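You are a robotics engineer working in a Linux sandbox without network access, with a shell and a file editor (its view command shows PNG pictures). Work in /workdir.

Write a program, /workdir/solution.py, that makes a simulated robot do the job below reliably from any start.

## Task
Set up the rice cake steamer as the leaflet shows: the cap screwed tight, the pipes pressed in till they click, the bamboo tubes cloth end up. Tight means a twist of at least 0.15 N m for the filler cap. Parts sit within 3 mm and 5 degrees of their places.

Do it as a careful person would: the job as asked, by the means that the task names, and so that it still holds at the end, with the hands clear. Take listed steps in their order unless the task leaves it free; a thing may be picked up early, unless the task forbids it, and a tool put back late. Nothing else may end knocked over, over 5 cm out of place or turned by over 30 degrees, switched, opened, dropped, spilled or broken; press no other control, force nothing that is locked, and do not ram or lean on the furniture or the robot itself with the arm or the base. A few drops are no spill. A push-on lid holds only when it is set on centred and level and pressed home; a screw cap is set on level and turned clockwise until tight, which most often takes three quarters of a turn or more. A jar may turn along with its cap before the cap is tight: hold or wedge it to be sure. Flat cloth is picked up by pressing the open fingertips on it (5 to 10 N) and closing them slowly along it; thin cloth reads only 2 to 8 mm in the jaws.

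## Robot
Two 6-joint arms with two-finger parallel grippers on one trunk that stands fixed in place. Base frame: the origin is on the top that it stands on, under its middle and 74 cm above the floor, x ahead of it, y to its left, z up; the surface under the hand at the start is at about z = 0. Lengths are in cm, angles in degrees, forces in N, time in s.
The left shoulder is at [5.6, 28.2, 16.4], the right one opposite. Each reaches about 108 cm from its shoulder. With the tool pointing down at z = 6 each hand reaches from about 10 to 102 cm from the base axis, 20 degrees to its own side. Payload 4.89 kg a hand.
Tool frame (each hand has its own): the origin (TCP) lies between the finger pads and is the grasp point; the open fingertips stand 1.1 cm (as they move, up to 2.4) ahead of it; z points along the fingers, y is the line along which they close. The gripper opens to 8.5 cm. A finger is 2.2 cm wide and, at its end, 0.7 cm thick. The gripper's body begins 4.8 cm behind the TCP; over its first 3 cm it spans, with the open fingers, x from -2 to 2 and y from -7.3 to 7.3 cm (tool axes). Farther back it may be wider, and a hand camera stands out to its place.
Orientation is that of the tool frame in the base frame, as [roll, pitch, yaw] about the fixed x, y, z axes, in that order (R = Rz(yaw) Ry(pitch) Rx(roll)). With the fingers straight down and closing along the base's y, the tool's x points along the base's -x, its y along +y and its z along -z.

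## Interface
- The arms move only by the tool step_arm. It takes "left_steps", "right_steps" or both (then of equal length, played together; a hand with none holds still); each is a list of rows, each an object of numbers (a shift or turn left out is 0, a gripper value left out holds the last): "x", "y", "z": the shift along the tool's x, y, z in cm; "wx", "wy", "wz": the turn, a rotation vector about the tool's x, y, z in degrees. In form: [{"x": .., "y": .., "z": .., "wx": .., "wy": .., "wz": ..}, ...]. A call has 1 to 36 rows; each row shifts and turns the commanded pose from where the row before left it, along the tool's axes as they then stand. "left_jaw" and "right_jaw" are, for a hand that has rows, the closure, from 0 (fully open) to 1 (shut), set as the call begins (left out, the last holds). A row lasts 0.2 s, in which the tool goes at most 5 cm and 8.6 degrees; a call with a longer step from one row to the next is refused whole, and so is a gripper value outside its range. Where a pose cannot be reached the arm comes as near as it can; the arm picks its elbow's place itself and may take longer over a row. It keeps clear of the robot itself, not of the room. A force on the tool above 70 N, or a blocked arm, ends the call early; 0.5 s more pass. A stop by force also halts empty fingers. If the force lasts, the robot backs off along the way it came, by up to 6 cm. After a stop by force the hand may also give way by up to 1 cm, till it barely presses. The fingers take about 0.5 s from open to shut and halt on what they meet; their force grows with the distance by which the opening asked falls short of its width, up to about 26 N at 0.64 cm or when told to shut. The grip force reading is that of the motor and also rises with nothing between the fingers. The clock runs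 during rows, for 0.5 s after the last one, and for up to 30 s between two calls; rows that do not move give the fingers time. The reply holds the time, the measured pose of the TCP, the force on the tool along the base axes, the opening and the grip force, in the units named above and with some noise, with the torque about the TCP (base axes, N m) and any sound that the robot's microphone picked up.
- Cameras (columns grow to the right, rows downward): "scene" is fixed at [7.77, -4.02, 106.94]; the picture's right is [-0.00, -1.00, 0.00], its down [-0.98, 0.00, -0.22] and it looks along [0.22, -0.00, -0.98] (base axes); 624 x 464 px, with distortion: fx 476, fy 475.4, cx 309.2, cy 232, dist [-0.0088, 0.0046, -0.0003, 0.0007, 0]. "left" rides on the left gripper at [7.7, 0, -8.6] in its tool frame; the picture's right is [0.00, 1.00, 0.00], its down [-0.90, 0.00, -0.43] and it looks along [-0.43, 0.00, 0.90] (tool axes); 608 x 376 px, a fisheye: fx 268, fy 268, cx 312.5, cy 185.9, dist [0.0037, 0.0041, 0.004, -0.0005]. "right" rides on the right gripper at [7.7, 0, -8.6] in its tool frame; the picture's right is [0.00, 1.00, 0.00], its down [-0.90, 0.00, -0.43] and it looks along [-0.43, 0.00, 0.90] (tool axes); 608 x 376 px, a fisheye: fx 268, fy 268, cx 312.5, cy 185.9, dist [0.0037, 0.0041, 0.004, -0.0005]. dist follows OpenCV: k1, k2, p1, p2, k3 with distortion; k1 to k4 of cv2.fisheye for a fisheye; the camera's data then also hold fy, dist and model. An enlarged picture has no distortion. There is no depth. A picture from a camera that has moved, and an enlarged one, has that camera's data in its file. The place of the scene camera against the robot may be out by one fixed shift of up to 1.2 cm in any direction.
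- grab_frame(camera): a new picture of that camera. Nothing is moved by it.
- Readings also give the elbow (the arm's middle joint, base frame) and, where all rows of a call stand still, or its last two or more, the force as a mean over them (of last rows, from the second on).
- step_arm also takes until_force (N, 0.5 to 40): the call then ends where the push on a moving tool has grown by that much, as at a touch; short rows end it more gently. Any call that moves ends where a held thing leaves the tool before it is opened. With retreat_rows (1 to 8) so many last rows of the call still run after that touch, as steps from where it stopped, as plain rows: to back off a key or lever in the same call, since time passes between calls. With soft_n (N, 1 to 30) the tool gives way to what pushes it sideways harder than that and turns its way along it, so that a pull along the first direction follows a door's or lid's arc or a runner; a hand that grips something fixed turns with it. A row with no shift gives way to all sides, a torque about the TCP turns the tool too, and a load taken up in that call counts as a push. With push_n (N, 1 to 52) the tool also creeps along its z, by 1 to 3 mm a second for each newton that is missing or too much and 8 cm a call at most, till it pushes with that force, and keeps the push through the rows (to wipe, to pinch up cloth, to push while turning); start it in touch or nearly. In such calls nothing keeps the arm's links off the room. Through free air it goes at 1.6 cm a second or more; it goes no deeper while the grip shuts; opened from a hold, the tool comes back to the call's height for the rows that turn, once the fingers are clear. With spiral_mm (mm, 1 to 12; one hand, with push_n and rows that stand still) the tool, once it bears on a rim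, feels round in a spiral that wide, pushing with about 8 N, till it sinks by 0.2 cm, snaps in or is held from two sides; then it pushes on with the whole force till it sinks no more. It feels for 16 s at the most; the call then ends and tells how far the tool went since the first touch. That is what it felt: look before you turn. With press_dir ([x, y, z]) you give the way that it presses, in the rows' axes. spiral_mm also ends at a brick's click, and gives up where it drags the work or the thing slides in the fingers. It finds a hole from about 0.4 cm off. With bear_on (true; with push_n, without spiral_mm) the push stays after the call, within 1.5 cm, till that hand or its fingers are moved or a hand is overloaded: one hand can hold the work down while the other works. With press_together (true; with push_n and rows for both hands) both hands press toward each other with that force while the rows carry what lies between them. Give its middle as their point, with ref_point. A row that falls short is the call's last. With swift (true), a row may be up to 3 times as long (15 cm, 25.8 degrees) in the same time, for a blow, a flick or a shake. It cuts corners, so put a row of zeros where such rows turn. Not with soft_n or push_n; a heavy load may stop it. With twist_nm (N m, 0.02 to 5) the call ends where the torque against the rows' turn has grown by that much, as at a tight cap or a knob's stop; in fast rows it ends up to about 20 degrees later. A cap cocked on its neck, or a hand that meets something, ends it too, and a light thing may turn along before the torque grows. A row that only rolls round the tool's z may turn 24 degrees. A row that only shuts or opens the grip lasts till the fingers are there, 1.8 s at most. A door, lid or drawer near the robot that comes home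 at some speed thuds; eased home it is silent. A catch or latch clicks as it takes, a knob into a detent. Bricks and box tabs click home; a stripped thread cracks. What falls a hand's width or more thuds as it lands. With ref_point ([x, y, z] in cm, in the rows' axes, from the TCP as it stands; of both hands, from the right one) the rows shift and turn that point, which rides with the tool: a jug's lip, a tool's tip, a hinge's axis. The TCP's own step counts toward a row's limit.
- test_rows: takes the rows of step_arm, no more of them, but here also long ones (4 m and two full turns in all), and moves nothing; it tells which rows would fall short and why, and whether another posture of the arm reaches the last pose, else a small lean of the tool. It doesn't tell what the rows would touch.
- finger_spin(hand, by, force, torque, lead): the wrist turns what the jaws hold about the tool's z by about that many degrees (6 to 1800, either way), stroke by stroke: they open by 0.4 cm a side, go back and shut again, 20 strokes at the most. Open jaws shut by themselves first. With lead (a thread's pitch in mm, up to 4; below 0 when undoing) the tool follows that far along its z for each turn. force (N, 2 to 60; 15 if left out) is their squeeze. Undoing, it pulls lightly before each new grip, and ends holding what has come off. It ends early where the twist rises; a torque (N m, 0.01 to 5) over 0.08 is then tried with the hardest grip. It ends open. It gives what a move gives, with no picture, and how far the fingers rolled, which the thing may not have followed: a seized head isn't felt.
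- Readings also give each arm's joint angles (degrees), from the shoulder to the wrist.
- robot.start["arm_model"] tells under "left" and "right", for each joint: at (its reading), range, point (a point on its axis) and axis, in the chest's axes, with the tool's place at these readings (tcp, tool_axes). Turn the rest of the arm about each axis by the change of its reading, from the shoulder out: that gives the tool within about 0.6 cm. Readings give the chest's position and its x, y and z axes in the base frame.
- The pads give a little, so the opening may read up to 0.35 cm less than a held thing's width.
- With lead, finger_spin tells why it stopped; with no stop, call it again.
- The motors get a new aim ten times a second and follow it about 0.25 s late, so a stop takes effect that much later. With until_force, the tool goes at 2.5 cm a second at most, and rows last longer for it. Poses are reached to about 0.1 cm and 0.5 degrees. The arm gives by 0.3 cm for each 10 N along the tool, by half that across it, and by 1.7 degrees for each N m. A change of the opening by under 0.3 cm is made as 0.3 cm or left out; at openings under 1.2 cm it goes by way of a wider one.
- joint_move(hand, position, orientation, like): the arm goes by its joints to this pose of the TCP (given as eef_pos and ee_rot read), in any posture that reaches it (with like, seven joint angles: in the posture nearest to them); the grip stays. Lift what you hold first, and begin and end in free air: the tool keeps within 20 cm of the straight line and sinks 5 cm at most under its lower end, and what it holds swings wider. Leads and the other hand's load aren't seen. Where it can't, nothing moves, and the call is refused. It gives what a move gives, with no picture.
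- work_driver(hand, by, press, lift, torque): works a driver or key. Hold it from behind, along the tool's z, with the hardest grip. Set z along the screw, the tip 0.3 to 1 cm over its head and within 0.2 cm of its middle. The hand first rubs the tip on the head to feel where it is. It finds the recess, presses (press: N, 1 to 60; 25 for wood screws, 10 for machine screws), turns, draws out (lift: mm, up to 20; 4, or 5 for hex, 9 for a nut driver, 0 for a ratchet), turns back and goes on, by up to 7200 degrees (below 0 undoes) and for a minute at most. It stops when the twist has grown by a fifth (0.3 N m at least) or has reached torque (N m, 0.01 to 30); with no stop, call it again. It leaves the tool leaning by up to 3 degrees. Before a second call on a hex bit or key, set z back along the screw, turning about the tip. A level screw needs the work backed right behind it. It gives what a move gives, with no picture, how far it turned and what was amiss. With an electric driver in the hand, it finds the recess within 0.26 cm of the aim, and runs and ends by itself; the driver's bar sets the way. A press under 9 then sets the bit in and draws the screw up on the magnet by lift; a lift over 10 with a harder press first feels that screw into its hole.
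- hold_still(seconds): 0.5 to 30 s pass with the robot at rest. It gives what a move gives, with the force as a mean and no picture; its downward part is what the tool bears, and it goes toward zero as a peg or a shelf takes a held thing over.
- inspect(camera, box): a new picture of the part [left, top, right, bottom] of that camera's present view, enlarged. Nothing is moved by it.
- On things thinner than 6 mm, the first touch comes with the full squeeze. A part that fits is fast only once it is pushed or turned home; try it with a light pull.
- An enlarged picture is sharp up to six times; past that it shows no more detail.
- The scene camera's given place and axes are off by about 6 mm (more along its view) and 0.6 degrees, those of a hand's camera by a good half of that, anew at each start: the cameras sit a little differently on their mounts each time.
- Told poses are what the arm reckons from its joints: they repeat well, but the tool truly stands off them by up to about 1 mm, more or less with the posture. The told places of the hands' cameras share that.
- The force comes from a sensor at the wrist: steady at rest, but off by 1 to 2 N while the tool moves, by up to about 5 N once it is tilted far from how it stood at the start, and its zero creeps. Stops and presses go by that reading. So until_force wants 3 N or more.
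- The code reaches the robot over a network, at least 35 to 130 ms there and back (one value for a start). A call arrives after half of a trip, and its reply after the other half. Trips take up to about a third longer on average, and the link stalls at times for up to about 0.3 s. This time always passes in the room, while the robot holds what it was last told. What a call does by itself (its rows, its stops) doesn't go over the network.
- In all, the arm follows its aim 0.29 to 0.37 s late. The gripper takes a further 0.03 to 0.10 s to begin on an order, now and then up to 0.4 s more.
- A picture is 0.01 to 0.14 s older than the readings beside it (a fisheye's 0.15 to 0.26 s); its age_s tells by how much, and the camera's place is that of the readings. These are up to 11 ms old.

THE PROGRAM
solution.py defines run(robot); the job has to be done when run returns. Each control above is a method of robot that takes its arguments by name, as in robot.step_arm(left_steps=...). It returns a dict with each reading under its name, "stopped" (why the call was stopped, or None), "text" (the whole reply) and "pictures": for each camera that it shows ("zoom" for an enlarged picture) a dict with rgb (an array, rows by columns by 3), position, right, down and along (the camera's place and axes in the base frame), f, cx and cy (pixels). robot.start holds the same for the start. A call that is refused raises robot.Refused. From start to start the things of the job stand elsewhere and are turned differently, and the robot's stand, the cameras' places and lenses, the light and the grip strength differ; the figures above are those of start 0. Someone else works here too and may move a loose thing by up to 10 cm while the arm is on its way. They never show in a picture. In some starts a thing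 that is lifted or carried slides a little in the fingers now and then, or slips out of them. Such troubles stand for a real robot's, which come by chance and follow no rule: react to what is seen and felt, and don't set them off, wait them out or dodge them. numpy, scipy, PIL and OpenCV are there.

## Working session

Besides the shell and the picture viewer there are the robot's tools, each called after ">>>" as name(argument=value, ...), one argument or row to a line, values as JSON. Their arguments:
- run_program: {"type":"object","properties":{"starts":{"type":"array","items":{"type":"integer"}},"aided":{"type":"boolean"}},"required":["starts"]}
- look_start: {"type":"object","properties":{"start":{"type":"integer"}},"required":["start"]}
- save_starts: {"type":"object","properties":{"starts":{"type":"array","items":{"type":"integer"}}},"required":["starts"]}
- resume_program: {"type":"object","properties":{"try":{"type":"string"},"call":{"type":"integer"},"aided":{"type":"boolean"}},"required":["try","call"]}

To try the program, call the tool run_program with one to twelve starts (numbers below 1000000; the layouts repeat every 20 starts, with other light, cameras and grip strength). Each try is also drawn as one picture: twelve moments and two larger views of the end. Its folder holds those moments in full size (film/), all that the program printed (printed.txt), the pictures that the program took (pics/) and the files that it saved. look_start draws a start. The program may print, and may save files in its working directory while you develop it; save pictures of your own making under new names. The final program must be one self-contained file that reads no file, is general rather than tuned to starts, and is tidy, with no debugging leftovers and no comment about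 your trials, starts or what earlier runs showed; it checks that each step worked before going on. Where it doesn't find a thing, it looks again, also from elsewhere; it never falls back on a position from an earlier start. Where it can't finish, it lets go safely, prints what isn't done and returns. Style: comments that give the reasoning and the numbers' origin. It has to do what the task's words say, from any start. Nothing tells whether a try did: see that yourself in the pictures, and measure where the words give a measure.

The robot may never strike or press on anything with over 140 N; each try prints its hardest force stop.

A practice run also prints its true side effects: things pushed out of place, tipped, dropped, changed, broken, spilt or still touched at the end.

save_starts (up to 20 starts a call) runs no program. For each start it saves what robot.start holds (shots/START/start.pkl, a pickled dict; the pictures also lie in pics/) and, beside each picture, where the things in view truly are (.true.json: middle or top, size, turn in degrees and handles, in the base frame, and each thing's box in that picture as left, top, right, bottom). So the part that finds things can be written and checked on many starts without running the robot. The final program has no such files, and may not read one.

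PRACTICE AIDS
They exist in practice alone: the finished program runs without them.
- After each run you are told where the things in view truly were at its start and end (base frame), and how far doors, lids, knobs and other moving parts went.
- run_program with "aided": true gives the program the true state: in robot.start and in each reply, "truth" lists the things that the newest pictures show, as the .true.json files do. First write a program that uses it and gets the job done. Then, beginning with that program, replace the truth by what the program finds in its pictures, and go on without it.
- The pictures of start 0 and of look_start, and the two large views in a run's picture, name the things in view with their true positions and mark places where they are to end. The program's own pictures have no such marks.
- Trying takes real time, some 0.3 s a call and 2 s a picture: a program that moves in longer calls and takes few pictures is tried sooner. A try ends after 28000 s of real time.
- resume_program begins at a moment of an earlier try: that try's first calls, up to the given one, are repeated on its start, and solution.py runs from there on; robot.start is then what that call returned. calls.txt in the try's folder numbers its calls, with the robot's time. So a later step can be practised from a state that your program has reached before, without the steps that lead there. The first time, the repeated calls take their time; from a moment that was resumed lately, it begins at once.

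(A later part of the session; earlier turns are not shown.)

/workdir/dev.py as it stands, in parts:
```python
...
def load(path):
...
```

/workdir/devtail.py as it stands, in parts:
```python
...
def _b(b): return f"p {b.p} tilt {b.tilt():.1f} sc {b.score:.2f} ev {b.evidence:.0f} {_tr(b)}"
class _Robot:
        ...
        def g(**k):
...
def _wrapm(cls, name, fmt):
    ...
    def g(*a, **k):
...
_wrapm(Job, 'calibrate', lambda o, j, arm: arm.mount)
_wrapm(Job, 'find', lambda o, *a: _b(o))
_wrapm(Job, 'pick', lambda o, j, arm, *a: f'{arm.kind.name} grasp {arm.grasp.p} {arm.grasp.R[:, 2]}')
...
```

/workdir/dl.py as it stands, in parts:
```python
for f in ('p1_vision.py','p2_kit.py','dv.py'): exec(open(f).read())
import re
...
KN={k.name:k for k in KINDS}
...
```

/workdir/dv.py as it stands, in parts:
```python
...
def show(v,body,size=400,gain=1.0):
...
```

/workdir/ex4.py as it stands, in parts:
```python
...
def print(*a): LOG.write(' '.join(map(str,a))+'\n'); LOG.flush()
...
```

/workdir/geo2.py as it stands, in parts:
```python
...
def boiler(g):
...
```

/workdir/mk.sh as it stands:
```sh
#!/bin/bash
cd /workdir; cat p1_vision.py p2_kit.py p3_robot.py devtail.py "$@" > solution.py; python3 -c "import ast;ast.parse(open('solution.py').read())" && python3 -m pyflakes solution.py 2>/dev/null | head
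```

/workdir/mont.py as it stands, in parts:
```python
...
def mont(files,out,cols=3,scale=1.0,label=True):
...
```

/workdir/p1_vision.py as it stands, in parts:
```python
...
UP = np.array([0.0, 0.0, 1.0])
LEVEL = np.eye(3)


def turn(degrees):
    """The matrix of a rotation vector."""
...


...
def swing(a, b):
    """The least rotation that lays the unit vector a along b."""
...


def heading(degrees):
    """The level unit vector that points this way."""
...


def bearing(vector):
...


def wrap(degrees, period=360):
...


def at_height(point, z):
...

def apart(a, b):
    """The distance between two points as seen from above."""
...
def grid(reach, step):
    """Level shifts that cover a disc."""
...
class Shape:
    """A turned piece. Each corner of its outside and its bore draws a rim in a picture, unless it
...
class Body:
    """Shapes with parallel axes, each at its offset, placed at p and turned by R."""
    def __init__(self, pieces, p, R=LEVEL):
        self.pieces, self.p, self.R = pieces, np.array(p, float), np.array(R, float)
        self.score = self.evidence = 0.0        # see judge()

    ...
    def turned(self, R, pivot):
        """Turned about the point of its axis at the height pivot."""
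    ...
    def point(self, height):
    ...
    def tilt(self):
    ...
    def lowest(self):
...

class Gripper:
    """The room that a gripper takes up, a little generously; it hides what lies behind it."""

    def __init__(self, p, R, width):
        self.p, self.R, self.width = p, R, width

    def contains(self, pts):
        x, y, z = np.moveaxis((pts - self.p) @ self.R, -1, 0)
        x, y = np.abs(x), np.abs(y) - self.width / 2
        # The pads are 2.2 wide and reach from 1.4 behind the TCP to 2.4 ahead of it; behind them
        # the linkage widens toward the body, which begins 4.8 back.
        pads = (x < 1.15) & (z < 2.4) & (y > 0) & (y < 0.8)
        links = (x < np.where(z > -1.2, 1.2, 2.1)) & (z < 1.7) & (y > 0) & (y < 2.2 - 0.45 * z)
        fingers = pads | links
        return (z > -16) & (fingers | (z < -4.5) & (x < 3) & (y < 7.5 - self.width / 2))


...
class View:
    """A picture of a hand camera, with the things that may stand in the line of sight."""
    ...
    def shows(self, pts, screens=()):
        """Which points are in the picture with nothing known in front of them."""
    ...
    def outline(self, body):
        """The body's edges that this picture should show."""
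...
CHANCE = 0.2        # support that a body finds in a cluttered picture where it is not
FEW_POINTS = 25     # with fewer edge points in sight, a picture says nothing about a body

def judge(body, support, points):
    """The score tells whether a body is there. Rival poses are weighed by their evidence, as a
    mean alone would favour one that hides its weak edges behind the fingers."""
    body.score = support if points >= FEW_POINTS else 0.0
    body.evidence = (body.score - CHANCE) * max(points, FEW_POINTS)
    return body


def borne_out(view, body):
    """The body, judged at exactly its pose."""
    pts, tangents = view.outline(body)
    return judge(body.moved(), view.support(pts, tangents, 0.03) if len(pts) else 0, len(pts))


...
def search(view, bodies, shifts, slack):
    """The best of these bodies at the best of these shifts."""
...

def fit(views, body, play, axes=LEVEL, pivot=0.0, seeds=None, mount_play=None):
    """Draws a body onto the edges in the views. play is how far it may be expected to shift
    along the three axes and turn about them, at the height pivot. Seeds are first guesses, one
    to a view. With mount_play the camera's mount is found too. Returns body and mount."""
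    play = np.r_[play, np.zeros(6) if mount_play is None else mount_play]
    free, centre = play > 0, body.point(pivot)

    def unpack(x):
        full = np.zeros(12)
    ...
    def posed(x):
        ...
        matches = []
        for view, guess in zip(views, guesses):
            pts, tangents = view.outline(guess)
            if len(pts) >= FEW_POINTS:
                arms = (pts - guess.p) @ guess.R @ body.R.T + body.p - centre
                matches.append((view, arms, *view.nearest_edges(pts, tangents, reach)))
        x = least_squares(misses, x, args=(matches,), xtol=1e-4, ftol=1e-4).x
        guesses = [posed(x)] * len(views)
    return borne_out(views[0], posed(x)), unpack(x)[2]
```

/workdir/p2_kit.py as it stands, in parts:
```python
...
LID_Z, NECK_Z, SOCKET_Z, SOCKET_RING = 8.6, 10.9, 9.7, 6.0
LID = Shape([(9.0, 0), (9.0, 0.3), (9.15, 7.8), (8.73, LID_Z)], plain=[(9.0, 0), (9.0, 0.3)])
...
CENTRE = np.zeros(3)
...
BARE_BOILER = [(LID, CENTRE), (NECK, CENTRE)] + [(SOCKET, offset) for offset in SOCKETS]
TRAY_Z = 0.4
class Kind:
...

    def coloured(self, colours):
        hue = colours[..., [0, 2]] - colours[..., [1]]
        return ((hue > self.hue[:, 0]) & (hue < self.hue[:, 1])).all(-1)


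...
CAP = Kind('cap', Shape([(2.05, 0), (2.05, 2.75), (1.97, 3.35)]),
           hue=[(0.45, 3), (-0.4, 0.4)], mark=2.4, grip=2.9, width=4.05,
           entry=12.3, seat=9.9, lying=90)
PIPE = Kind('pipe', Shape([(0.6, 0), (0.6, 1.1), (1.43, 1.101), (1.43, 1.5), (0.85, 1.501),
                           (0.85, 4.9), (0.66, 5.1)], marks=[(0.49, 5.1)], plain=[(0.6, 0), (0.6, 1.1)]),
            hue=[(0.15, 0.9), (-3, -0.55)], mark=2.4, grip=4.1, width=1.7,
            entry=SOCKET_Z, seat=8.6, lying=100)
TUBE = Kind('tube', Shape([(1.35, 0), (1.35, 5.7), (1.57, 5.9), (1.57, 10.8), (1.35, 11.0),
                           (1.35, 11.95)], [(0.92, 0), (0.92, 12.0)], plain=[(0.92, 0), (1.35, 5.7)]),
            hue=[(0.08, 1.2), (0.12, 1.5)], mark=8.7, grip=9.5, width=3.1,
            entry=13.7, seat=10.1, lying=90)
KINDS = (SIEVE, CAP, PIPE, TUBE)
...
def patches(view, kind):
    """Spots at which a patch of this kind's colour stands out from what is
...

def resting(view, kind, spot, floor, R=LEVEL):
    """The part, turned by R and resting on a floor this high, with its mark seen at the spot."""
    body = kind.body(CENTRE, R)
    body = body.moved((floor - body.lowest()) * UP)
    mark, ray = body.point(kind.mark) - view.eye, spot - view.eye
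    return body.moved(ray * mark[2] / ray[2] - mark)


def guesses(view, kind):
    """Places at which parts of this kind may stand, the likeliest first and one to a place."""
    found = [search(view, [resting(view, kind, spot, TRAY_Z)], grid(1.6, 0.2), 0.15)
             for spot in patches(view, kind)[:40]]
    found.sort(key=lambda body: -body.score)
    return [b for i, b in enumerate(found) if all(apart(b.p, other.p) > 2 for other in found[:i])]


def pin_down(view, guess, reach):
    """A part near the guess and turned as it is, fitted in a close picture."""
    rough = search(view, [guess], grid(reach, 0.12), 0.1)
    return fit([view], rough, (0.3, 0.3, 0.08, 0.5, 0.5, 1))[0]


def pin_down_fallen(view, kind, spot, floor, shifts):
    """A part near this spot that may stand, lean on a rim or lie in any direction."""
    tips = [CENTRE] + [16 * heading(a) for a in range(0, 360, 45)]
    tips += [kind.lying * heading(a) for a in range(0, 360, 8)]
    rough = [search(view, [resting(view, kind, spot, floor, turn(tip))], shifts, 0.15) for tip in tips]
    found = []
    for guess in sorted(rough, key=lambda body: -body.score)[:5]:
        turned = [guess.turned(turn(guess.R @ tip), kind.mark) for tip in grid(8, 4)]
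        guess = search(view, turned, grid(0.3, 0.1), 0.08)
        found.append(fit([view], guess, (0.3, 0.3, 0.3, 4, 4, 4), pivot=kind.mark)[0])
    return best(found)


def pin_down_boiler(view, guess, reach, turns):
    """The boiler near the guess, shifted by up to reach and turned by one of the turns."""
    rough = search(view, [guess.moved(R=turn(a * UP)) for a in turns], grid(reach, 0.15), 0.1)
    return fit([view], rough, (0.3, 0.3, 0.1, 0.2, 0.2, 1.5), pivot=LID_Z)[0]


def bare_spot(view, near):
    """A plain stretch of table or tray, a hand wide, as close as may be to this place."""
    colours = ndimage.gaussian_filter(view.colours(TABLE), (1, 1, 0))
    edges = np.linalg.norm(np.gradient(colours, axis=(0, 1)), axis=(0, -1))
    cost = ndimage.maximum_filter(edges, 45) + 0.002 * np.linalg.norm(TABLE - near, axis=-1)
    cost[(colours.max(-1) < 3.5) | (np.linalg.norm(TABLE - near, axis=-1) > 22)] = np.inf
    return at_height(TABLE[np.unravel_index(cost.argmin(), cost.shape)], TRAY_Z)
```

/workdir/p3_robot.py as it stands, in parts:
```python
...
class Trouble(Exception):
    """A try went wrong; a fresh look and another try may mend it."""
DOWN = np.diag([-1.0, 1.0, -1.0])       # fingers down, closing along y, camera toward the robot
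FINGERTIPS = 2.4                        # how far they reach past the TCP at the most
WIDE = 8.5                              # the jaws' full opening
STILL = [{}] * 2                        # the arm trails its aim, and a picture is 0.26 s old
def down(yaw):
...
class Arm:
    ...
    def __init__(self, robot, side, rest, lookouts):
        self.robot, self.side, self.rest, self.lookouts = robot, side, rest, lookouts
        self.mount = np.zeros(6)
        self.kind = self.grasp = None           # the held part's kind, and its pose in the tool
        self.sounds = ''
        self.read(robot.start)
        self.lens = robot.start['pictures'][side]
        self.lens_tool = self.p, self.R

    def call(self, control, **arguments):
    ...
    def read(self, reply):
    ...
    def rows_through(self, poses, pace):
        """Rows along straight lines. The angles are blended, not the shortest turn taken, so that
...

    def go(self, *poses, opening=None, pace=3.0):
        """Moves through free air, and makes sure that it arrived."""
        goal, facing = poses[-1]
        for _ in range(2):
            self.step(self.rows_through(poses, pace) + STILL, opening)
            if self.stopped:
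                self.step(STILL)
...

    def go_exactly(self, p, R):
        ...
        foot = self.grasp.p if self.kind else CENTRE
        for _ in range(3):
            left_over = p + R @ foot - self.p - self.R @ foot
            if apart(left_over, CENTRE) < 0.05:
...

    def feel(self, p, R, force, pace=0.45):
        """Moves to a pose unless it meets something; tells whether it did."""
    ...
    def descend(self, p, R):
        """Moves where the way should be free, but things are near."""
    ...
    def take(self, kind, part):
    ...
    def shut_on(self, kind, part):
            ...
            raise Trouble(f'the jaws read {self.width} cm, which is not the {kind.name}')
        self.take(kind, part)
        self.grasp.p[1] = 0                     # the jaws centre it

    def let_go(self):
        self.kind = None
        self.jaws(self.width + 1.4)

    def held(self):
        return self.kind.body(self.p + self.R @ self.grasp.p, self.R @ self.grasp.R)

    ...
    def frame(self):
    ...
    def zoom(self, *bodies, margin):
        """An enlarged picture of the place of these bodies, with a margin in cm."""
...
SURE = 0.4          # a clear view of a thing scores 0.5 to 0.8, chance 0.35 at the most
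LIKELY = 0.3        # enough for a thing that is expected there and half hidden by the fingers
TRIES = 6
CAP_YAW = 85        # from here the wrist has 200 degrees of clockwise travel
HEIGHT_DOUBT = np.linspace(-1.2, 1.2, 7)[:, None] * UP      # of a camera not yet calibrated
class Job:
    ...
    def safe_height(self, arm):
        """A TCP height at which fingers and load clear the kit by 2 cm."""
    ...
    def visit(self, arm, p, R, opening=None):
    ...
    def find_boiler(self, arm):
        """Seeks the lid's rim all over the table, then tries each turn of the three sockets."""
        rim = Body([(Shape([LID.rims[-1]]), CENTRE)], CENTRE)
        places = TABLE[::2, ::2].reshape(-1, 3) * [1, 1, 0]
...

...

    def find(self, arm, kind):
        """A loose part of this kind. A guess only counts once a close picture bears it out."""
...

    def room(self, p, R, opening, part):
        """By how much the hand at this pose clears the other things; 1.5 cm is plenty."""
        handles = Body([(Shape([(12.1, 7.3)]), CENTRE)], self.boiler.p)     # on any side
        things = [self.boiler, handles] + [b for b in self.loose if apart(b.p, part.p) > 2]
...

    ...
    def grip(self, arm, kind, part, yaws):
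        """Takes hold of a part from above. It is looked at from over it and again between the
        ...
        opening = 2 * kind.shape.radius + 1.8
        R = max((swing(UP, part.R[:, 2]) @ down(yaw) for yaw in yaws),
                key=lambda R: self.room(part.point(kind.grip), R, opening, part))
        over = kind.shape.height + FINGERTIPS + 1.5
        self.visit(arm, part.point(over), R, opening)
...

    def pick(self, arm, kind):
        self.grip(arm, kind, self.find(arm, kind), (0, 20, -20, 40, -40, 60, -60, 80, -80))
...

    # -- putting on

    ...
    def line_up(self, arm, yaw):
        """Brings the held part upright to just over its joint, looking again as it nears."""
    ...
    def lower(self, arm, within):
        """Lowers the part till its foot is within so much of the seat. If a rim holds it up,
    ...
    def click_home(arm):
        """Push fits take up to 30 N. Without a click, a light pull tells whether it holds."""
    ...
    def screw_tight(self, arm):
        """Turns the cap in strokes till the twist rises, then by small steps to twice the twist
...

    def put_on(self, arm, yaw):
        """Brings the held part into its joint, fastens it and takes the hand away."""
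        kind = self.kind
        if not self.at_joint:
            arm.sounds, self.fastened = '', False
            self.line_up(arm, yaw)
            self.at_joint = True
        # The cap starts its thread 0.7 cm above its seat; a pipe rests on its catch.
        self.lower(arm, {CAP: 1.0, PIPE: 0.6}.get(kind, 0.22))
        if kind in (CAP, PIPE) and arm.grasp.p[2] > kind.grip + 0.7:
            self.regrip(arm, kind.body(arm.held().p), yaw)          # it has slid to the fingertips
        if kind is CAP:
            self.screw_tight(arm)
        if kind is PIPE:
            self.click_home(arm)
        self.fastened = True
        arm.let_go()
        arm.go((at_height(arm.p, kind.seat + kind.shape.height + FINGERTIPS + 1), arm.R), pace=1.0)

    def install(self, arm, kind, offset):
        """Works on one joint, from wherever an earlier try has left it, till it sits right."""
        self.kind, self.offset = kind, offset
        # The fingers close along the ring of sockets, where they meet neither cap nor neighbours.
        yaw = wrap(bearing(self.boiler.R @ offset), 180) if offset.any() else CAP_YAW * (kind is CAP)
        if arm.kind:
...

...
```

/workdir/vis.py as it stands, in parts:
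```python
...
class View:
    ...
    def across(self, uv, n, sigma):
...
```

```bash
cd /workdir && python3 - <<'E'
s=open('p1_vision.py').read()
a=s.index("def judge("); b=s.index("def fit(")
s=s[:a]+'''def search(views, bodies, shifts, slack):
    """The best of these bodies at the best of these shifts. Its score, the mean support, tells
    whether it is there. Rival poses are weighed by their evidence, as a mean alone would favour
    one that hides its weak edges behind the fingers."""
    found = []
    for body in bodies:
        support, count = np.zeros(len(shifts)), 0
        for view in views:
            pts, tangents = view.outline(body)
            if len(pts) >= FEW_POINTS:
                every = len(pts) // 200 + 1
                moved = pts[::every] + shifts[:, None]
                support += len(pts) * view.support(moved, tangents[::every], slack)
                count += len(pts)
        body = body.moved(shifts[support.argmax()])
        body.score = support.max() / max(count, 1)
        body.evidence = support.max() - CHANCE * count if count else -np.inf
        found.append(body)
    return best(found)


def best(bodies):
    return max(bodies, key=lambda body: body.evidence)


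def borne_out(views, body):
    """The body, judged at exactly its pose."""
    return search(views, [body], np.zeros((1, 3)), 0.03)


'''+s[b:]
s=s.replace("borne_out(views[0], posed(x))","borne_out(views[:1], posed(x))").replace("# see judge()","# see search()")
open('p1_vision.py','w').write(s)
import re
for f in ('p2_kit.py','p3_robot.py'):
    s=open(f).read(); s=s.replace("search(view, ","search([view], ").replace("borne_out(view, ","borne_out([view], "); open(f,'w').write(s)
s=open('p2_kit.py').read()
a=s.index("def pin_down_fallen"); b=s.index("def pin_down_boiler")
s=s[:a]+'''def pin_down_fallen(views, kind, place, shifts):
    """A part near this place that may stand, lean on a rim or lie in any direction. Highlights
    can pass for the edges of a shiny part, but not in pictures from several sides at once."""
    tips = [CENTRE] + [16 * heading(a) for a in range(0, 360, 45)]
    tips += [kind.lying * heading(a) for a in range(0, 360, 6)]
    rough = [search(views, [kind.resting(place, turn(tip))], shifts, SL) for tip in tips]
    found = []
    for guess in sorted(rough, key=lambda body: -body.score)[:5]:
        poses = [guess.turned(turn(guess.R @ tip), kind.mark) for tip in grid(8, 4)]
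        guess = search(views, poses, np.vstack([grid(0.2, 0.1) + z * UP for z in np.arange(-0.4, 0.9, 0.2)]), 0.06)
        found.append(borne_out(views, fit(views, guess, (0.3, 0.3, 0.3, 4, 4, 4), pivot=kind.mark)[0]))
    return best(found)


'''+s[b:]
s=s.replace('''    def coloured(''','''    def resting(self, place, R):
        """The part turned by R, resting at the height of this place with its mark over it."""
        body = self.body(CENTRE, R)
        return body.moved(place - at_height(body.point(self.mark), body.lowest()))

    def coloured(''')
a=s.index("def resting(view"); b=s.index("def pin_down(")
s=s[:a]+'''def guesses(view, kind):
    """Places at which parts of this kind may stand, the likeliest first and one to a place."""
    found = []
    for ray in patches(view, kind)[:40] - view.eye:
        mark = view.eye + ray * (TRAY_Z + kind.mark - view.eye[2]) / ray[2]
        found.append(search([view], [kind.body(at_height(mark, TRAY_Z))], grid(1.6, 0.2), 0.15))
    found.sort(key=lambda body: -body.score)
    return [b for i, b in enumerate(found) if all(apart(b.p, other.p) > 2 for other in found[:i])]


'''+s[b:]
open('p2_kit.py','w').write(s)
E
cat > t_close.py <<'E'
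exec(open('dl.py').read())
import time,sys,os
cv2.setNumThreads(1); SL=float(os.environ.get('SL',0.07)); ST=float(os.environ.get('ST',0.15))
from multiprocessing import Pool
NM={'sieve':'filler sieve','cap':'filler cap','pipe':'steam pipe','tube':'bamboo tube'}
DATA={r:pickle.load(open(f'runs/{r}/close.pkl','rb')) for r in ['025_start3','026_start4','027_start18']}
for r in ['021_start1','022_start4','023_start2']:
    Z,T=pickle.load(open(f'runs/{r}/zooms.pkl','rb'))
    DATA[r]=([dict(views=Z[:3],kind=k,j='lid',p=Z[0]['boiler'][0]) for k in ('sieve','cap','pipe')],T)
def mk(d):
    v=View.__new__(View); v.rgb,v.f,v.centre,v.fisheye,v.eye,v.axes=[d[k] for k in ('rgb','f','centre','fisheye','eye','axes')]
    v.tensors={}; v.screens=[Gripper(*d['g']),Body(BARE_BOILER,*d['boiler'])]; return v
def one(a):
    r,i=a; d=DATA[r][0][i]; k=KN[d['kind']]; V=[mk(q) for q in d['views']]; t0=time.time()
    if d['j']=='lid':
        B=V[0].screens[1]; S=grid(8,ST); S=S[np.min([np.linalg.norm(S-B.R@o,axis=1) for _,o in B.pieces],0)>1.6]
        for v in V: v.screens.pop()
        b=pin_down_fallen(V,k,at_height(d['p'],LID_Z),S)
    else: b=pin_down_fallen(V,k,at_height(d['p'],0.2),grid(2.4,ST))
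    c=b.point(k.shape.height/2)
    T=sorted([t for t in DATA[r][1] if t['name']==NM[k.name]],key=lambda t:np.linalg.norm(c-t['centre']))[0]
    near=[t['tilt'] for t in DATA[r][1] if t['name']==NM[k.name] and apart(t['centre'],d['p'])<(9 if d['j']=='lid' else 5 if k is TUBE else 3)]
    ok=np.linalg.norm(c-T['centre'])<1.2
    return f"{r} {i} {k.name} #{d['j']} near{near} {'OK ' if ok else 'bad'} sc {b.score:.2f} {[round(float(borne_out([v],b).score),2) for v in V]} tilt {b.tilt():.0f} err {np.round(c-T['centre'],2) if ok else np.round(c)} {time.time()-t0:.1f}s",show(V[0],b,200)
if __name__=='__main__':
    jobs=[(r,i) for k in sys.argv[1:] for r in DATA for i,d in enumerate(DATA[r][0]) if d['kind']==k and (d['j']=='lid')==bool(os.environ.get('LID'))]
    ims=[]
    for l,im in Pool(2).map(one,jobs,1): print(l); ims.append(im)
    mont(ims,'view/m.png',8)
E
export OMP_NUM_THREADS=1; time python3 t_close.py sieve cap pipe tube
```

```text
025_start3 0 sieve #0 near[] bad sc 0.22 [0.14, 0.35, 0.17] tilt 83 err [17. 17.  1.] 7.7s
025_start3 1 sieve #1 near[] bad sc 0.24 [0.15, 0.35, 0.0] tilt 76 err [33.  2.  1.] 4.7s
025_start3 2 sieve #3 near[80] OK  sc 0.46 [0.45, 0.51, 0.39] tilt 80 err [ 0.06 -0.05 -0.03] 6.5s
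026_start4 0 sieve #0 near[] bad sc 0.20 [0.13, 0.26, 0.21] tilt 84 err [18. 15.  1.] 6.7s
026_start4 1 sieve #2 near[80] OK  sc 0.43 [0.36, 0.45, 0.51] tilt 80 err [-0.   -0.02  0.04] 6.5s
026_start4 2 sieve #3 near[] bad sc 0.16 [0.33, 0.05, 0.1] tilt 88 err [34.  8.  2.] 6.7s
027_start18 0 sieve #0 near[0] OK  sc 0.59 [0.52, 0.61, 0.65] tilt 0 err [0.05 0.05 0.08] 6.8s
027_start18 1 sieve #2 near[] bad sc 0.22 [0.42, 0.08, 0.13] tilt 86 err [37.  6.  1.] 5.5s
027_start18 2 sieve #3 near[] bad sc 0.23 [0.12, 0.32, 0.24] tilt 79 err [22. 24.  1.] 6.7s
025_start3 3 cap #0 near[17] OK  sc 0.50 [0.53, 0.44, 0.52] tilt 17 err [ 0.   -0.04 -0.04] 6.7s
027_start18 3 cap #0 near[180] OK  sc 0.58 [0.57, 0.61, 0.55] tilt 1 err [-0.02 -0.01  0.37] 6.7s
025_start3 4 pipe #1 near[100] OK  sc 0.57 [0.61, 0.48, 0.64] tilt 100 err [ 0.08 -0.    0.07] 5.8s
026_start4 3 pipe #1 near[100] OK  sc 0.58 [0.59, 0.66, 0.51] tilt 100 err [-0.01  0.07  0.15] 6.0s
026_start4 4 pipe #2 near[100] OK  sc 0.52 [0.49, 0.6, 0.49] tilt 100 err [0.   0.07 0.18] 6.0s
027_start18 4 pipe #0 near[] bad sc 0.19 [0.19, 0.13, 0.24] tilt 9 err [ 39. -20.   2.] 5.9s
027_start18 5 pipe #2 near[100] OK  sc 0.56 [0.56, 0.64, 0.49] tilt 100 err [-0.01  0.    0.07] 5.6s
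027_start18 6 pipe #3 near[] bad sc 0.19 [0.15, 0.25, 0.18] tilt 97 err [24. 37.  0.] 5.7s
027_start18 7 pipe #4 near[] bad sc 0.23 [0.29, 0.2, 0.22] tilt 22 err [44. 36.  2.] 5.9s
027_start18 8 tube #0 near[96] OK  sc 0.38 [0.35, 0.38, 0.41] tilt 96 err [-0.08 -0.1   0.09] 5.8s
027_start18 9 tube #1 near[96, 0] OK  sc 0.62 [0.59, 0.61, 0.65] tilt 0 err [-0.06 -0.06  0.01] 5.6s
real	1m2.837s
user	2m2.371s
sys	0m1.071s
```

```bash
cd /workdir && export OMP_NUM_THREADS=1; time LID=1 ST=0.2 python3 t_close.py sieve cap pipe
```

```text
021_start1 0 sieve #lid near[0] OK  sc 0.66 [0.68, 0.67, 0.64] tilt 1 err [-0.07  0.06  0.02] 22.1s
022_start4 0 sieve #lid near[] bad sc 0.23 [0.28, 0.15, 0.26] tilt 7 err [28. -3. 10.] 23.2s
023_start2 0 sieve #lid near[] bad sc 0.28 [0.23, 0.37, 0.24] tilt 16 err [42.  7. 10.] 22.4s
021_start1 1 cap #lid near[90] OK  sc 0.47 [0.47, 0.48, 0.46] tilt 89 err [-0.06  0.01 -0.1 ] 21.6s
022_start4 1 cap #lid near[0] OK  sc 0.56 [0.58, 0.57, 0.53] tilt 2 err [-0.01  0.06 -0.04] 20.2s
023_start2 1 cap #lid near[] bad sc 0.14 [0.14, 0.11, 0.16] tilt 85 err [29.  3. 11.] 21.1s
021_start1 2 pipe #lid near[] bad sc 0.28 [0.39, 0.17, 0.28] tilt 13 err [29. -8. 12.] 16.4s
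022_start4 2 pipe #lid near[] bad sc 0.22 [0.2, 0.25, 0.2] tilt 11 err [30. -3. 11.] 17.1s
023_start2 2 pipe #lid near[0] OK  sc 0.61 [0.6, 0.64, 0.59] tilt 1 err [-0.01  0.06 -0.16] 16.5s
real	1m38.140s
user	2m53.216s
sys	0m6.843s
```

```bash
cd /workdir && python3 - <<'E'
s=open('p1_vision.py').read()
s=s.replace('''class Gripper:
''','''def circle(radius, p):
    return Body([(Shape([(radius, 0)]), np.zeros(3))], p)


class Gripper:
''')
open('p1_vision.py','w').write(s)

s=open('p2_kit.py').read()
a=s.index("def pin_down_fallen"); b=s.index("def pin_down_boiler")
s=s[:a]+'''def pin_down_fallen(views, kind, place, shifts):
    """A part near this place that may stand, lean on a rim or lie in any direction. Highlights
    can pass for the edges of a shiny part, but not in pictures from several sides at once."""
    tips = [CENTRE] + [16 * heading(a) for a in range(0, 360, 45)]
    tips += [kind.lying * heading(a) for a in range(0, 360, 6)]
    rough = [search(views, [kind.resting(place, turn(tip))], shifts, 0.07) for tip in tips]
    nudges = np.vstack([grid(0.2, 0.1) + z * UP for z in np.arange(-0.4, 0.9, 0.2)])
    found = []
    for guess in sorted(rough, key=lambda body: -body.score)[:5]:
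        poses = [guess.turned(turn(guess.R @ tip), kind.mark) for tip in grid(8, 4)]
        guess = search(views, poses, nudges, 0.06)
        guess = fit(views, guess, (0.3, 0.3, 0.3, 4, 4, 4), pivot=kind.mark)[0]
        found.append(borne_out(views, guess))
    return best(found)


'''+s[b:s.index("\n\ndef bare_spot")]
open('p2_kit.py','w').write(s)

s=open('p3_robot.py').read()
s=s.replace('''        self.take(kind, part)
        self.grasp.p[1] = 0                     # the jaws centre it
''','''        self.take(kind, part)
        # The jaws centre it and square it.
        axis = self.grasp.R[:, 2]
        self.grasp = kind.body(self.grasp.p * [1, 0, 1], swing(axis, axis * [1, 0, 1]) @ self.grasp.R)
''')
s=s.replace('''    def held(self):
''','''    def holds_across(self):
        return self.grasp.tilt() < 140

    def held(self):
''')
s=s.replace("rim = Body([(Shape([LID.rims[-1]]), CENTRE)], CENTRE)","rim = Body([(Shape([LID.rims[-1]]), CENTRE)], CENTRE)")
s=s.replace("handles = Body([(Shape([(12.1, 7.3)]), CENTRE)], self.boiler.p)     # on any side","handles = circle(12.1, at_height(self.boiler.p, 7.3))       # on any side")
a=s.index("    def find(self, arm, kind)"); b=s.index("    def room(")
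s=s[:a]+'''    def lookout_view(self, arm, lookout):
        self.visit(arm, lookout, DOWN, WIDE)
        view = arm.frame()
        view.screens.append(self.boiler)
        return view

    def find_standing(self, arm, kind):
        """A guess only counts once a close picture bears it out."""
        for lookout in arm.lookouts:
            view = self.lookout_view(arm, lookout)
            seen = {k: [g for g in guesses(view, k) if apart(g.p, self.boiler.p) > 10] for k in KINDS}
            self.loose = [g for k in KINDS for g in seen[k] if g.score > LIKELY]
            for guess in seen[kind][:5]:
                part = pin_down(arm.zoom(guess, margin=2.5), guess, 1.5)
                if part.score > SURE + 0.05:
                    return part
        return None

    def find_near(self, arm, kind, place, shifts):
        """A part that has come to rest in any way at one of these shifts from the place."""
        extent = circle(shifts.max() + 0.7 * kind.shape.height, place + 1.5 * UP)
        over = at_height(place, max(place[2] + 17, self.safe_height(arm)))
        views = []
        for yaw in (0, -70, 70):
            self.visit(arm, over, down(yaw), WIDE)
            views.append(arm.zoom(extent, margin=0))
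        part = pin_down_fallen(views, kind, place, shifts)
        return part if part.score > LIKELY + 0.03 else None

    def find_on_lid(self, arm, kind):
        shifts = grid(8, 0.2)
        for _, offset in BARE_BOILER:
            shifts = shifts[np.linalg.norm(shifts - self.boiler.R @ offset, axis=1) > 1.7]
        return self.find_near(arm, kind, at_height(self.boiler.p, LID_Z), shifts)

    def find_fallen(self, arm, kind):
        """Visits each patch of the part's colour between the robot and the leaflet."""
        visited = []
        for lookout in arm.lookouts:
            view = self.lookout_view(arm, lookout)
            spots = patches(view, kind)
            spots = spots[view.shows(spots) & (spots[:, 0] < self.boiler.p[0] + LEAFLET)]
            for spot in spots[:10]:
                if apart(spot, arm.base) > 20 and all(apart(spot, seen) > 2 for seen in visited):
                    visited.append(spot)
                    part = self.find_near(arm, kind, at_height(spot, TRAY_Z / 2), grid(2.4, 0.15))
                    if part:
                        return part
        return None

'''+s[b:]
s=s.replace('''        R = max((swing(UP, part.R[:, 2]) @ down(yaw) for yaw in yaws),
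                key=lambda R: self.room(part.point(kind.grip), R, opening, part))
''','''        holds = [swing(UP, part.R[:, 2]) @ down(yaw) for yaw in yaws]
        holds.sort(key=lambda R: round(abs(R[2, 1]), 1))        # fingertips level, if it leans
        R = max(holds, key=lambda R: self.room(part.point(kind.grip), R, opening, part))
''')
a=s.index("    def pick(self"); b=s.index("    # -- putting on")
s=s[:a]+'''    def grip_lying(self, arm, kind, part):
        """Takes hold of a lying part with the camera on the side of its top, and the hand leaning
        that way, so that both are clear of the lid once the part is upright."""
        opening = 2 * kind.shape.radius + 1.8

        def leaning():
            top = bearing(part.R[:, 2])
            return turn((part.tilt() - ACROSS) * heading(top + 90)) @ down(top + 180)

        def shut(R):
            p = kind.across(part, R)
            self.visit(arm, p - 5.5 * R[:, 2], R, opening)
            arm.descend(p, R)
            arm.shut_on(kind, part)
            self.origin = arm.p, arm.R

        top = bearing(part.R[:, 2])
        if abs(top) < 60 or not self.room(kind.across(part, leaning()), leaning(), opening, part):
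            # The wrist cannot turn that far, or lacks the room: the part is first laid with its
            # top to the side, away from the boiler.
            yaw, p = wrap(top, 180), part.point(kind.mark)
            shut(down(yaw))
            R = down(yaw - top + np.copysign(90, p[1] - self.boiler.p[1]))
            p = p + R @ arm.R.T @ (arm.p - p)
            self.visit(arm, p + UP, R)
            arm.feel(p - 0.5 * UP, R, 4, pace=0.15)
            part = arm.held()
            arm.let_go()
        shut(leaning())

    def pick(self, arm, kind):
        part = self.origin and self.find_on_lid(arm, kind)      # if it was lost on the way
        part = part or self.find_standing(arm, kind) or self.find_fallen(arm, kind)
        if not part:
            raise Trouble(f'no loose {kind.name} is to be seen')
        if part.tilt() < 45:
            self.grip(arm, kind, part, (0, 20, -20, 40, -40, 60, -60, 80, -80))
        else:
            self.grip_lying(arm, kind, part)
        arm.go((arm.p + 2.5 * UP, arm.R), pace=0.8)     # gently out of its collar or off its peg

'''+s[b:]
a=s.index("    def put_on(self"); b=s.index("    def install(")
s=s[:a]+'''    def put_on(self, arm, yaw):
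        """Brings the held part into its joint, fastens it and takes the hand away."""
        kind = self.kind
        if arm.holds_across():
            # The hand lies to the side on which the joint is, clear of the cap and the leaflet.
            offset = self.boiler.R @ self.offset
            yaw = bearing(-offset / 15 - [0, np.sign(offset[1] or arm.base[1]), 0]) + 180
        if not self.at_joint:
            arm.sounds, self.fastened = '', False
            self.line_up(arm, yaw)
            self.at_joint = True
        # The cap starts its thread 0.7 cm above its seat; a pipe rests on its catch.
        self.lower(arm, {CAP: 1.0, PIPE: 0.6}.get(kind, 0.22))
        # A part that is held across, or has slid to the fingertips, first needs a new hold.
        if not arm.holds_across() and arm.grasp.p[2] < kind.grip + 0.7:
            if kind is CAP:
                self.screw_tight(arm)
            if kind is PIPE:
                self.click_home(arm)
            self.fastened = True
        arm.let_go()
        arm.go((at_height(arm.p, kind.seat + kind.shape.height + FINGERTIPS + 1), arm.R), pace=1.0)

'''+s[b:]
s=s.replace('''        for _ in range(3):
            if self.origin and not arm.kind:''','''        for _ in range(4):
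            if self.origin and not arm.kind:''')
s=s.replace('''        self.mount = np.zeros(6)
        self.kind = self.grasp''','''        self.base = robot.start['arm_model'][side]['point'][0]
        self.mount = np.zeros(6)
        self.kind = self.grasp''')
s=s.replace('''CAP_YAW = 85 ''','''ACROSS = 65         # between the hand and a part that it took up lying
LEAFLET = 17        # it stands at least this far beyond the boiler's middle
CAP_YAW = 85 ''')
s=s.replace('''FINGERTIPS = 2.4                        # how far they reach past the TCP at the most
''','')
open('p3_robot.py','w').write(s)

s=open('p1_vision.py').read()
s=s.replace('''LEVEL = np.eye(3)
''','''LEVEL = np.eye(3)
FINGERTIPS = 2.4        # how far they reach past the TCP at the most
''')
open('p1_vision.py','w').write(s)

s=open('p2_kit.py').read()
s=s.replace('''    def coloured(''','''    def across(self, part, R):
        """The place of the TCP, turned by R, for a hold on a lying part: the pads reach as far
        toward its foot as in a hold from above, and stay 0.3 cm over what it lies on."""
        axis = part.R[:, 2]
        corners = np.array([(x, 0, FINGERTIPS) for x in (-1.1, 1.1)]) @ R.T
        p = part.point(self.grip - FINGERTIPS - min(corners @ axis))
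        square = UP - axis[2] * axis
        return p + square / square[2] * (part.lowest() + 0.3 - min(corners[:, 2]) - p[2])

    def coloured(''')
open('p2_kit.py','w').write(s)

s=open('devtail.py').read()
s=s.replace("_wrapm(Job, 'find', lambda o, *a: _b(o))","for _n in ('find_standing', 'find_near'): _wrapm(Job, _n, lambda o, *a: (_b(o) if o else None, a[3:4]))")
open('devtail.py','w').write(s)
E
grep -n "yaw = bearing(-offset" -B3 -A2 p3_robot.py
```

```text
560-        if arm.holds_across():
561-            # The hand lies to the side on which the joint is, clear of the cap and the leaflet.
562-            offset = self.boiler.R @ self.offset
563:            yaw = bearing(-offset / 15 - [0, np.sign(offset[1] or arm.base[1]), 0]) + 180
564-        if not self.at_joint:
565-            arm.sounds, self.fastened = '', False
```

```bash
cd /workdir && python3 - <<'E'
s=open('p3_robot.py').read()
s=s.replace("yaw = bearing(-offset / 15 - [0, np.sign(offset[1] or arm.base[1]), 0]) + 180","yaw = bearing(offset / 15 + [0, np.sign(offset[1] or arm.base[1]), 0])")
s=s.replace('''        part = part or self.find_standing(arm, kind) or self.find_fallen(arm, kind)
''','''        for find in (self.find_standing, self.find_fallen, self.find_on_lid):
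            part = part or find(arm, kind)
''')
open('p3_robot.py','w').write(s)
E
cat > ex9.py <<'E'
_job_run = _run
def _run(robot):
    am = {s: {'point': [[6.0, 42.0 if s == 'left' else -42.0, 0]]} for s in ('left', 'right')}
    st = robot.hold_still(seconds=0.5); st['pictures'] = {s: robot.grab_frame(camera=s)['pictures'][s] for s in ('left', 'right')}
    st['arm_model'] = am
    robot.start = st
    _job_run(robot)
E
python3 - <<'E'
import pickle
for s in range(20):
    st=pickle.load(open(f'/workdir/shots/{s}/start.pkl','rb')); print(st['arm_model']['left']['point'][0],st['arm_model']['right']['point'][0],st['chest position'],end=' | ')
E
./mk.sh ex9.py
```

```text
[6.0, 42.0, 0.0] [6.0, -42.0, 0.0] [0.0, -0.0, 16.41] | [6.0, 42.0, 0.0] [6.0, -42.0, 0.0] [-0.01, -0.0, 16.4] | [6.0, 42.0, 0.0] [6.0, -42.0, 0.0] [-0.02, 0.02, 16.4] | [6.0, 42.0, 0.0] [6.0, -42.0, 0.0] [0.0, 0.01, 16.39] | [6.0, 42.0, 0.0] [6.0, -42.0, 0.0] [-0.0, -0.02, 16.39] | [6.0, 42.0, 0.0] [6.0, -42.0, 0.0] [-0.01, -0.02, 16.4] | [6.0, 42.0, 0.0] [6.0, -42.0, 0.0] [-0.02, 0.01, 16.39] | [6.0, 42.0, 0.0] [6.0, -42.0, 0.0] [0.0, -0.0, 16.4] | [6.0, 42.0, 0.0] [6.0, -42.0, 0.0] [0.01, -0.0, 16.4] | [6.0, 42.0, 0.0] [6.0, -42.0, 0.0] [0.01, 0.02, 16.39] | [6.0, 42.0, 0.0] [6.0, -42.0, 0.0] [-0.01, 0.0, 16.4] | [6.0, 42.0, 0.0] [6.0, -42.0, 0.0] [0.01, -0.0, 16.42] | [6.0, 42.0, 0.0] [6.0, -42.0, 0.0] [0.01, -0.0, 16.41] | [6.0, 42.0, 0.0] [6.0, -42.0, 0.0] [-0.01, -0.01, 16.38] | [6.0, 42.0, 0.0] [6.0, -42.0, 0.0] [-0.0, 0.01, 16.4] | [6.0, 42.0, 0.0] [6.0, -42.0, 0.0] [-0.02, 0.0, 16.4] | [6.0, 42.0, 0.0] [6.0, -42.0, 0.0] [-0.01, -0.02, 16.4] | [6.0, 42.0, 0.0] [6.0, -42.0, 0.0] [0.02, 0.02, 16.41] | [6.0, 42.0, 0.0] [6.0, -42.0, 0.0] [0.0, -0.01, 16.39] | [6.0, 42.0, 0.0] [6.0, -42.0, 0.0] [0.0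, 0.01, 16.39] | 
```

>>> resume_program(
  try="019_start4",
  call=155,
  aided=true,
)

```text
start 4: the program ran to its end; ended at 617 s after 280 calls; force stops 0; side effects: none; picture: runs/028_start4/film.png
truly, at the start (base frame, cm): tin boiler middle [28.9, -8.9, 5.5], turned -88.0 degrees; bamboo tube middle [29.7, -31.9, 6.4], turned -79.0 degrees; bamboo tube middle [31.3, -40.2, 6.4], turned -79.0 degrees; bamboo tube middle [32.8, -48.6, 6.4], turned -79.0 degrees; filler sieve middle [28.1, 18.8, 2.1], turned -102.0 degrees; steam pipe middle [41.7, 29.7, 3.1], turned -102.0 degrees; steam pipe middle [39.9, 21.4, 3.1], turned -102.0 degrees; steam pipe middle [38.2, 13.1, 3.1], turned -102.0 degrees; filler cap middle [30.2, 28.6, 2.1], turned -102.0 degrees; steamer leaflet middle [60.6, -8.4, 13.3], turned -90.0 degrees; beige peg tray middle [31.3, -40.2, 1.1], turned -79.0 degrees; yellow t-shirt middle [46.0, 53.3, 2.6], its own corners (two of the hem, then the upper outer ends) [[42.5, 55.0, 0.2], [41.1, 53.1, 0.2], [45.9, 44.6, 0.1], [37.3, 63.0, 0.1]], the middle of its top edge [47.0, 58.6, 0.2], 24% lying open; beige parts tray middle [36.0, 22.2, 0.8], turned -102.0 degrees
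truly, at the end (base frame, cm): tin boiler middle [28.9, -8.9, 5.5], turned -88.0 degrees; bamboo tube middle [29.7, -31.9, 6.4], turned -79.0 degrees; bamboo tube middle [8.5, 9.9, 1.5], turned 53.0 degrees; bamboo tube middle [33.6, -33.9, 6.4], turned -64.0 degrees; filler sieve middle [28.8, 12.7, 1.9], turned -98.0 degrees; steam pipe middle [43.0, -5.0, 1.2], turned -9.0 degrees; steam pipe middle [38.7, -0.4, 1.2], turned -43.0 degrees; steam pipe middle [38.2, 13.1, 3.1], turned -102.0 degrees; filler cap middle [29.0, -2.4, 10.2], turned -102.0 degrees; beige peg tray middle [31.3, -40.2, 1.1], turned -79.0 degrees; yellow t-shirt middle [46.0, 53.3, 2.6], its own corners (two of the hem, then the upper outer ends) [[42.5, 55.0, 0.2], [41.1, 53.1, 0.2], [45.9, 44.6, 0.1], [37.3, 63.0, 0.1]], the middle of its top edge [47.0, 58.6, 0.2], 24% lying open; beige parts tray middle [36.0, 22.2, 0.8], turned -102.0 degrees
the left hand fell short of [ 35. -62.  17.]; trying again
the left hand fell short of [ 36. -62.  17.]; trying again
the left hand fell short of [ 35. -62.  17.]; trying again
the left hand fell short of [ 36. -63.  17.]; trying again
the left hand fell short of [ 36. -63.  17.]; trying again
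Stopping: the left hand fell short of [ 36. -62.  17.]. Not fitted: sieve, cap, pipe, pipe, pipe, tube, tube, tube
```

```bash
cd /workdir && grep -a -n "test_rows" ex*.py old/* | head -3; cat > ex10.py <<'E'
def _run(robot):
    job = Job(robot); L = job.left
    for p, R in (((30, 20, 20), down(0)), ((35, -62, 17), down(0)), ((15, 40, 17), down(0)), ((30, 20, 10), down(170)), ((30, 20, 10), down(-175))):
        p = np.array(p, float)
        r = robot.test_rows(left_steps=L.rows_through([(p, R)], 5))
        print({k: v for k, v in r.items() if k not in ('truth',)})
E
./mk.sh ex10.py
```

```text
(no output)
```

>>> run_program(
  starts=[4],
  aided=true,
)

```text
start 4: the program ran to its end; ended at 1 s after 5 calls; force stops 0; side effects: none; picture: runs/029_start4/film.png
truly, at the start (base frame, cm): tin boiler middle [28.9, -8.9, 5.5], turned -88.0 degrees; bamboo tube middle [29.7, -31.9, 6.4], turned -79.0 degrees; bamboo tube middle [31.3, -40.2, 6.4], turned -79.0 degrees; bamboo tube middle [32.8, -48.6, 6.4], turned -79.0 degrees; filler sieve middle [28.1, 18.8, 2.1], turned -102.0 degrees; steam pipe middle [41.7, 29.7, 3.1], turned -102.0 degrees; steam pipe middle [39.9, 21.4, 3.1], turned -102.0 degrees; steam pipe middle [38.2, 13.1, 3.1], turned -102.0 degrees; filler cap middle [30.2, 28.6, 2.1], turned -102.0 degrees; steamer leaflet middle [60.6, -8.4, 13.3], turned -90.0 degrees; beige peg tray middle [31.3, -40.2, 1.1], turned -79.0 degrees; yellow t-shirt middle [46.0, 53.3, 2.6], its own corners (two of the hem, then the upper outer ends) [[42.5, 55.0, 0.2], [41.1, 53.1, 0.2], [45.9, 44.6, 0.1], [37.3, 63.0, 0.1]], the middle of its top edge [47.0, 58.6, 0.2], 24% lying open; beige parts tray middle [36.0, 22.2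, 0.8], turned -102.0 degrees
truly, at the end (base frame, cm): tin boiler middle [28.9, -8.9, 5.5], turned -88.0 degrees; bamboo tube middle [29.7, -31.9, 6.4], turned -79.0 degrees; bamboo tube middle [31.3, -40.2, 6.4], turned -79.0 degrees; bamboo tube middle [32.8, -48.6, 6.4], turned -79.0 degrees; filler sieve middle [28.1, 18.8, 2.1], turned -102.0 degrees; steam pipe middle [41.7, 29.7, 3.1], turned -102.0 degrees; steam pipe middle [39.9, 21.4, 3.1], turned -102.0 degrees; steam pipe middle [38.2, 13.1, 3.1], turned -102.0 degrees; filler cap middle [30.2, 28.6, 2.1], turned -102.0 degrees; steamer leaflet middle [60.6, -8.4, 13.3], turned -90.0 degrees; beige peg tray middle [31.3, -40.2, 1.1], turned -79.0 degrees; yellow t-shirt middle [46.0, 53.3, 2.6], its own corners (two of the hem, then the upper outer ends) [[42.5, 55.0, 0.2], [41.1, 53.1, 0.2], [45.9, 44.6, 0.1], [37.3, 63.0, 0.1]], the middle of its top edge [47.0, 58.6, 0.2], 24% lying open; beige parts tray middle [36.0, 22.2, 0.8], turned -102.0 degrees
{'stopped': None, 'text': 'every row is in reach', 'every row is in reach': '', 'pictures': {}}
{'stopped': None, 'text': 'left hand would fall short: row 11, 12, 13, 14, 15, 16, 17, 18, 19, 20 (row 11: the arm would meet the other arm; short by 1.7 cm and 0.0 degrees; no clear posture reaches the last pose from here)', 'left hand would fall short': 'row 11, 12, 13, 14, 15, 16, 17, 18, 19, 20 (row 11: the arm would meet the other arm; short by 1.7 cm and 0.0 degrees; no clear posture reaches the last pose from here)', 'pictures': {}}
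{'stopped': None, 'text': "left hand would fall short: row 9, 10 (row 9: the arm would meet the robot's body; short by 4.5 cm and 0.0 degrees; no clear posture reaches the last pose from here)", 'left hand would fall short': "row 9, 10 (row 9: the arm would meet the robot's body; short by 4.5 cm and 0.0 degrees; no clear posture reaches the last pose from here)", 'pictures': {}}
{'stopped': None, 'text': 'left hand would fall short: row 21, 22 (row 21: joint 6 at its end (1 is at the shoulder); short by 0.6 cm and 3.0 degrees; another posture of the arm reaches the last pose)', 'left hand would fall short': 'row 21, 22 (row 21: joint 6 at its end (1 is at the shoulder); short by 0.6 cm and 3.0 degrees; another posture of the arm reaches the last pose)', 'pictures': {}}
{'stopped': None, 'text': 'every row is in reach', 'every row is in reach': '', 'pictures': {}}
```

```bash
cd /workdir && python3 - <<'E'
s=open('p3_robot.py').read()
s=s.replace("        self.base = robot.start['arm_model'][side]['point'][0]\n","")
s=s.replace("arm.base[1]","arm.rest[1]")
s=s.replace('''    def go(self, *poses''','''    def reaches(self, p, R):
        rows = {self.side + '_steps': self.rows_through([(p, R)], 10)}
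        return 'fall short' not in self.call('test_rows', **rows)['text']

    def go(self, *poses''')
s=s.replace('''        views = []
        for yaw in (0, -70, 70):
            self.visit(arm, over, down(yaw), WIDE)
''','''        if not arm.reaches(over, DOWN):
            return None
        views = []
        for yaw in (-70, 70, 0):
            self.visit(arm, over, down(yaw), WIDE)
''')
s=s.replace("if apart(spot, arm.base) > 20 and all(apart(spot, seen) > 2 for seen in visited):","if all(apart(spot, seen) > 2 for seen in visited):")
s=s.replace('''        top = bearing(part.R[:, 2])
        if abs(top) < 60 or not self.room(kind.across(part, leaning()), leaning(), opening, part):
''','''        top, hold = bearing(part.R[:, 2]), (kind.across(part, leaning()), leaning())
        if not (arm.reaches(*hold) and self.room(*hold, opening, part)):
''')
open('p3_robot.py','w').write(s)
E
./mk.sh ex9.py
```

```text
(no output)
```

>>> resume_program(
  try="019_start4",
  call=155,
  aided=true,
)

```text
start 4: the program ran to its end; ended at 1171 s after 565 calls; force stops 0; side effects: none; picture: runs/030_start4/film.png
truly, at the start (base frame, cm): tin boiler middle [28.9, -8.9, 5.5], turned -88.0 degrees; bamboo tube middle [29.7, -31.9, 6.4], turned -79.0 degrees; bamboo tube middle [31.3, -40.2, 6.4], turned -79.0 degrees; bamboo tube middle [32.8, -48.6, 6.4], turned -79.0 degrees; filler sieve middle [28.1, 18.8, 2.1], turned -102.0 degrees; steam pipe middle [41.7, 29.7, 3.1], turned -102.0 degrees; steam pipe middle [39.9, 21.4, 3.1], turned -102.0 degrees; steam pipe middle [38.2, 13.1, 3.1], turned -102.0 degrees; filler cap middle [30.2, 28.6, 2.1], turned -102.0 degrees; steamer leaflet middle [60.6, -8.4, 13.3], turned -90.0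 degrees; beige peg tray middle [31.3, -40.2, 1.1], turned -79.0 degrees; yellow t-shirt middle [46.0, 53.3, 2.6], its own corners (two of the hem, then the upper outer ends) [[42.5, 55.0, 0.2], [41.1, 53.1, 0.2], [45.9, 44.6, 0.1], [37.3, 63.0, 0.1]], the middle of its top edge [47.0, 58.6, 0.2], 24% lying open; beige parts tray middle [36.0, 22.2, 0.8], turned -102.0 degrees
truly, at the end (base frame, cm): tin boiler middle [28.6, -9.1, 5.5], turned -88.0 degrees; bamboo tube middle [29.7, -31.9, 6.4], turned -79.0 degrees; bamboo tube middle [8.5, 9.9, 1.5], turned 53.0 degrees; bamboo tube middle [33.6, -33.9, 6.4], turned -64.0 degrees; steam pipe middle [43.0, -5.0, 1.2], turned -9.0 degrees; steam pipe middle [38.7, -0.4, 1.2], turned -43.0 degrees; steam pipe middle [34.6, -8.9, 11.2], turned -100.0 degrees; filler cap middle [28.6, -9.1, 11.6], turned 121.0 degrees; beige peg tray middle [31.3, -40.2, 1.1], turned -79.0 degrees; yellow t-shirt middle [46.0, 53.3, 2.6], its own corners (two of the hem, then the upper outer ends) [[42.5, 55.0, 0.2], [41.1, 53.1, 0.2], [45.9, 44.6, 0.1], [37.3, 63.0, 0.1]], the middle of its top edge [47.0, 58.6, 0.2], 24% lying open; beige parts tray middle [36.0, 22.2, 0.8], turned -102.0 degrees
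the left hand fell short of [ 30. -30.  18.]; trying again
the left hand fell short of [ 30. -30.  18.]; trying again
the left hand fell short of [ 30. -30.  18.]; trying again
the left hand fell short of [ 30. -30.  18.]; trying again
the left hand fell short of [ 30. -30.  18.]; trying again
Stopping: something was in the way of the left hand. Not fitted: pipe, pipe, tube, tube, tube
```

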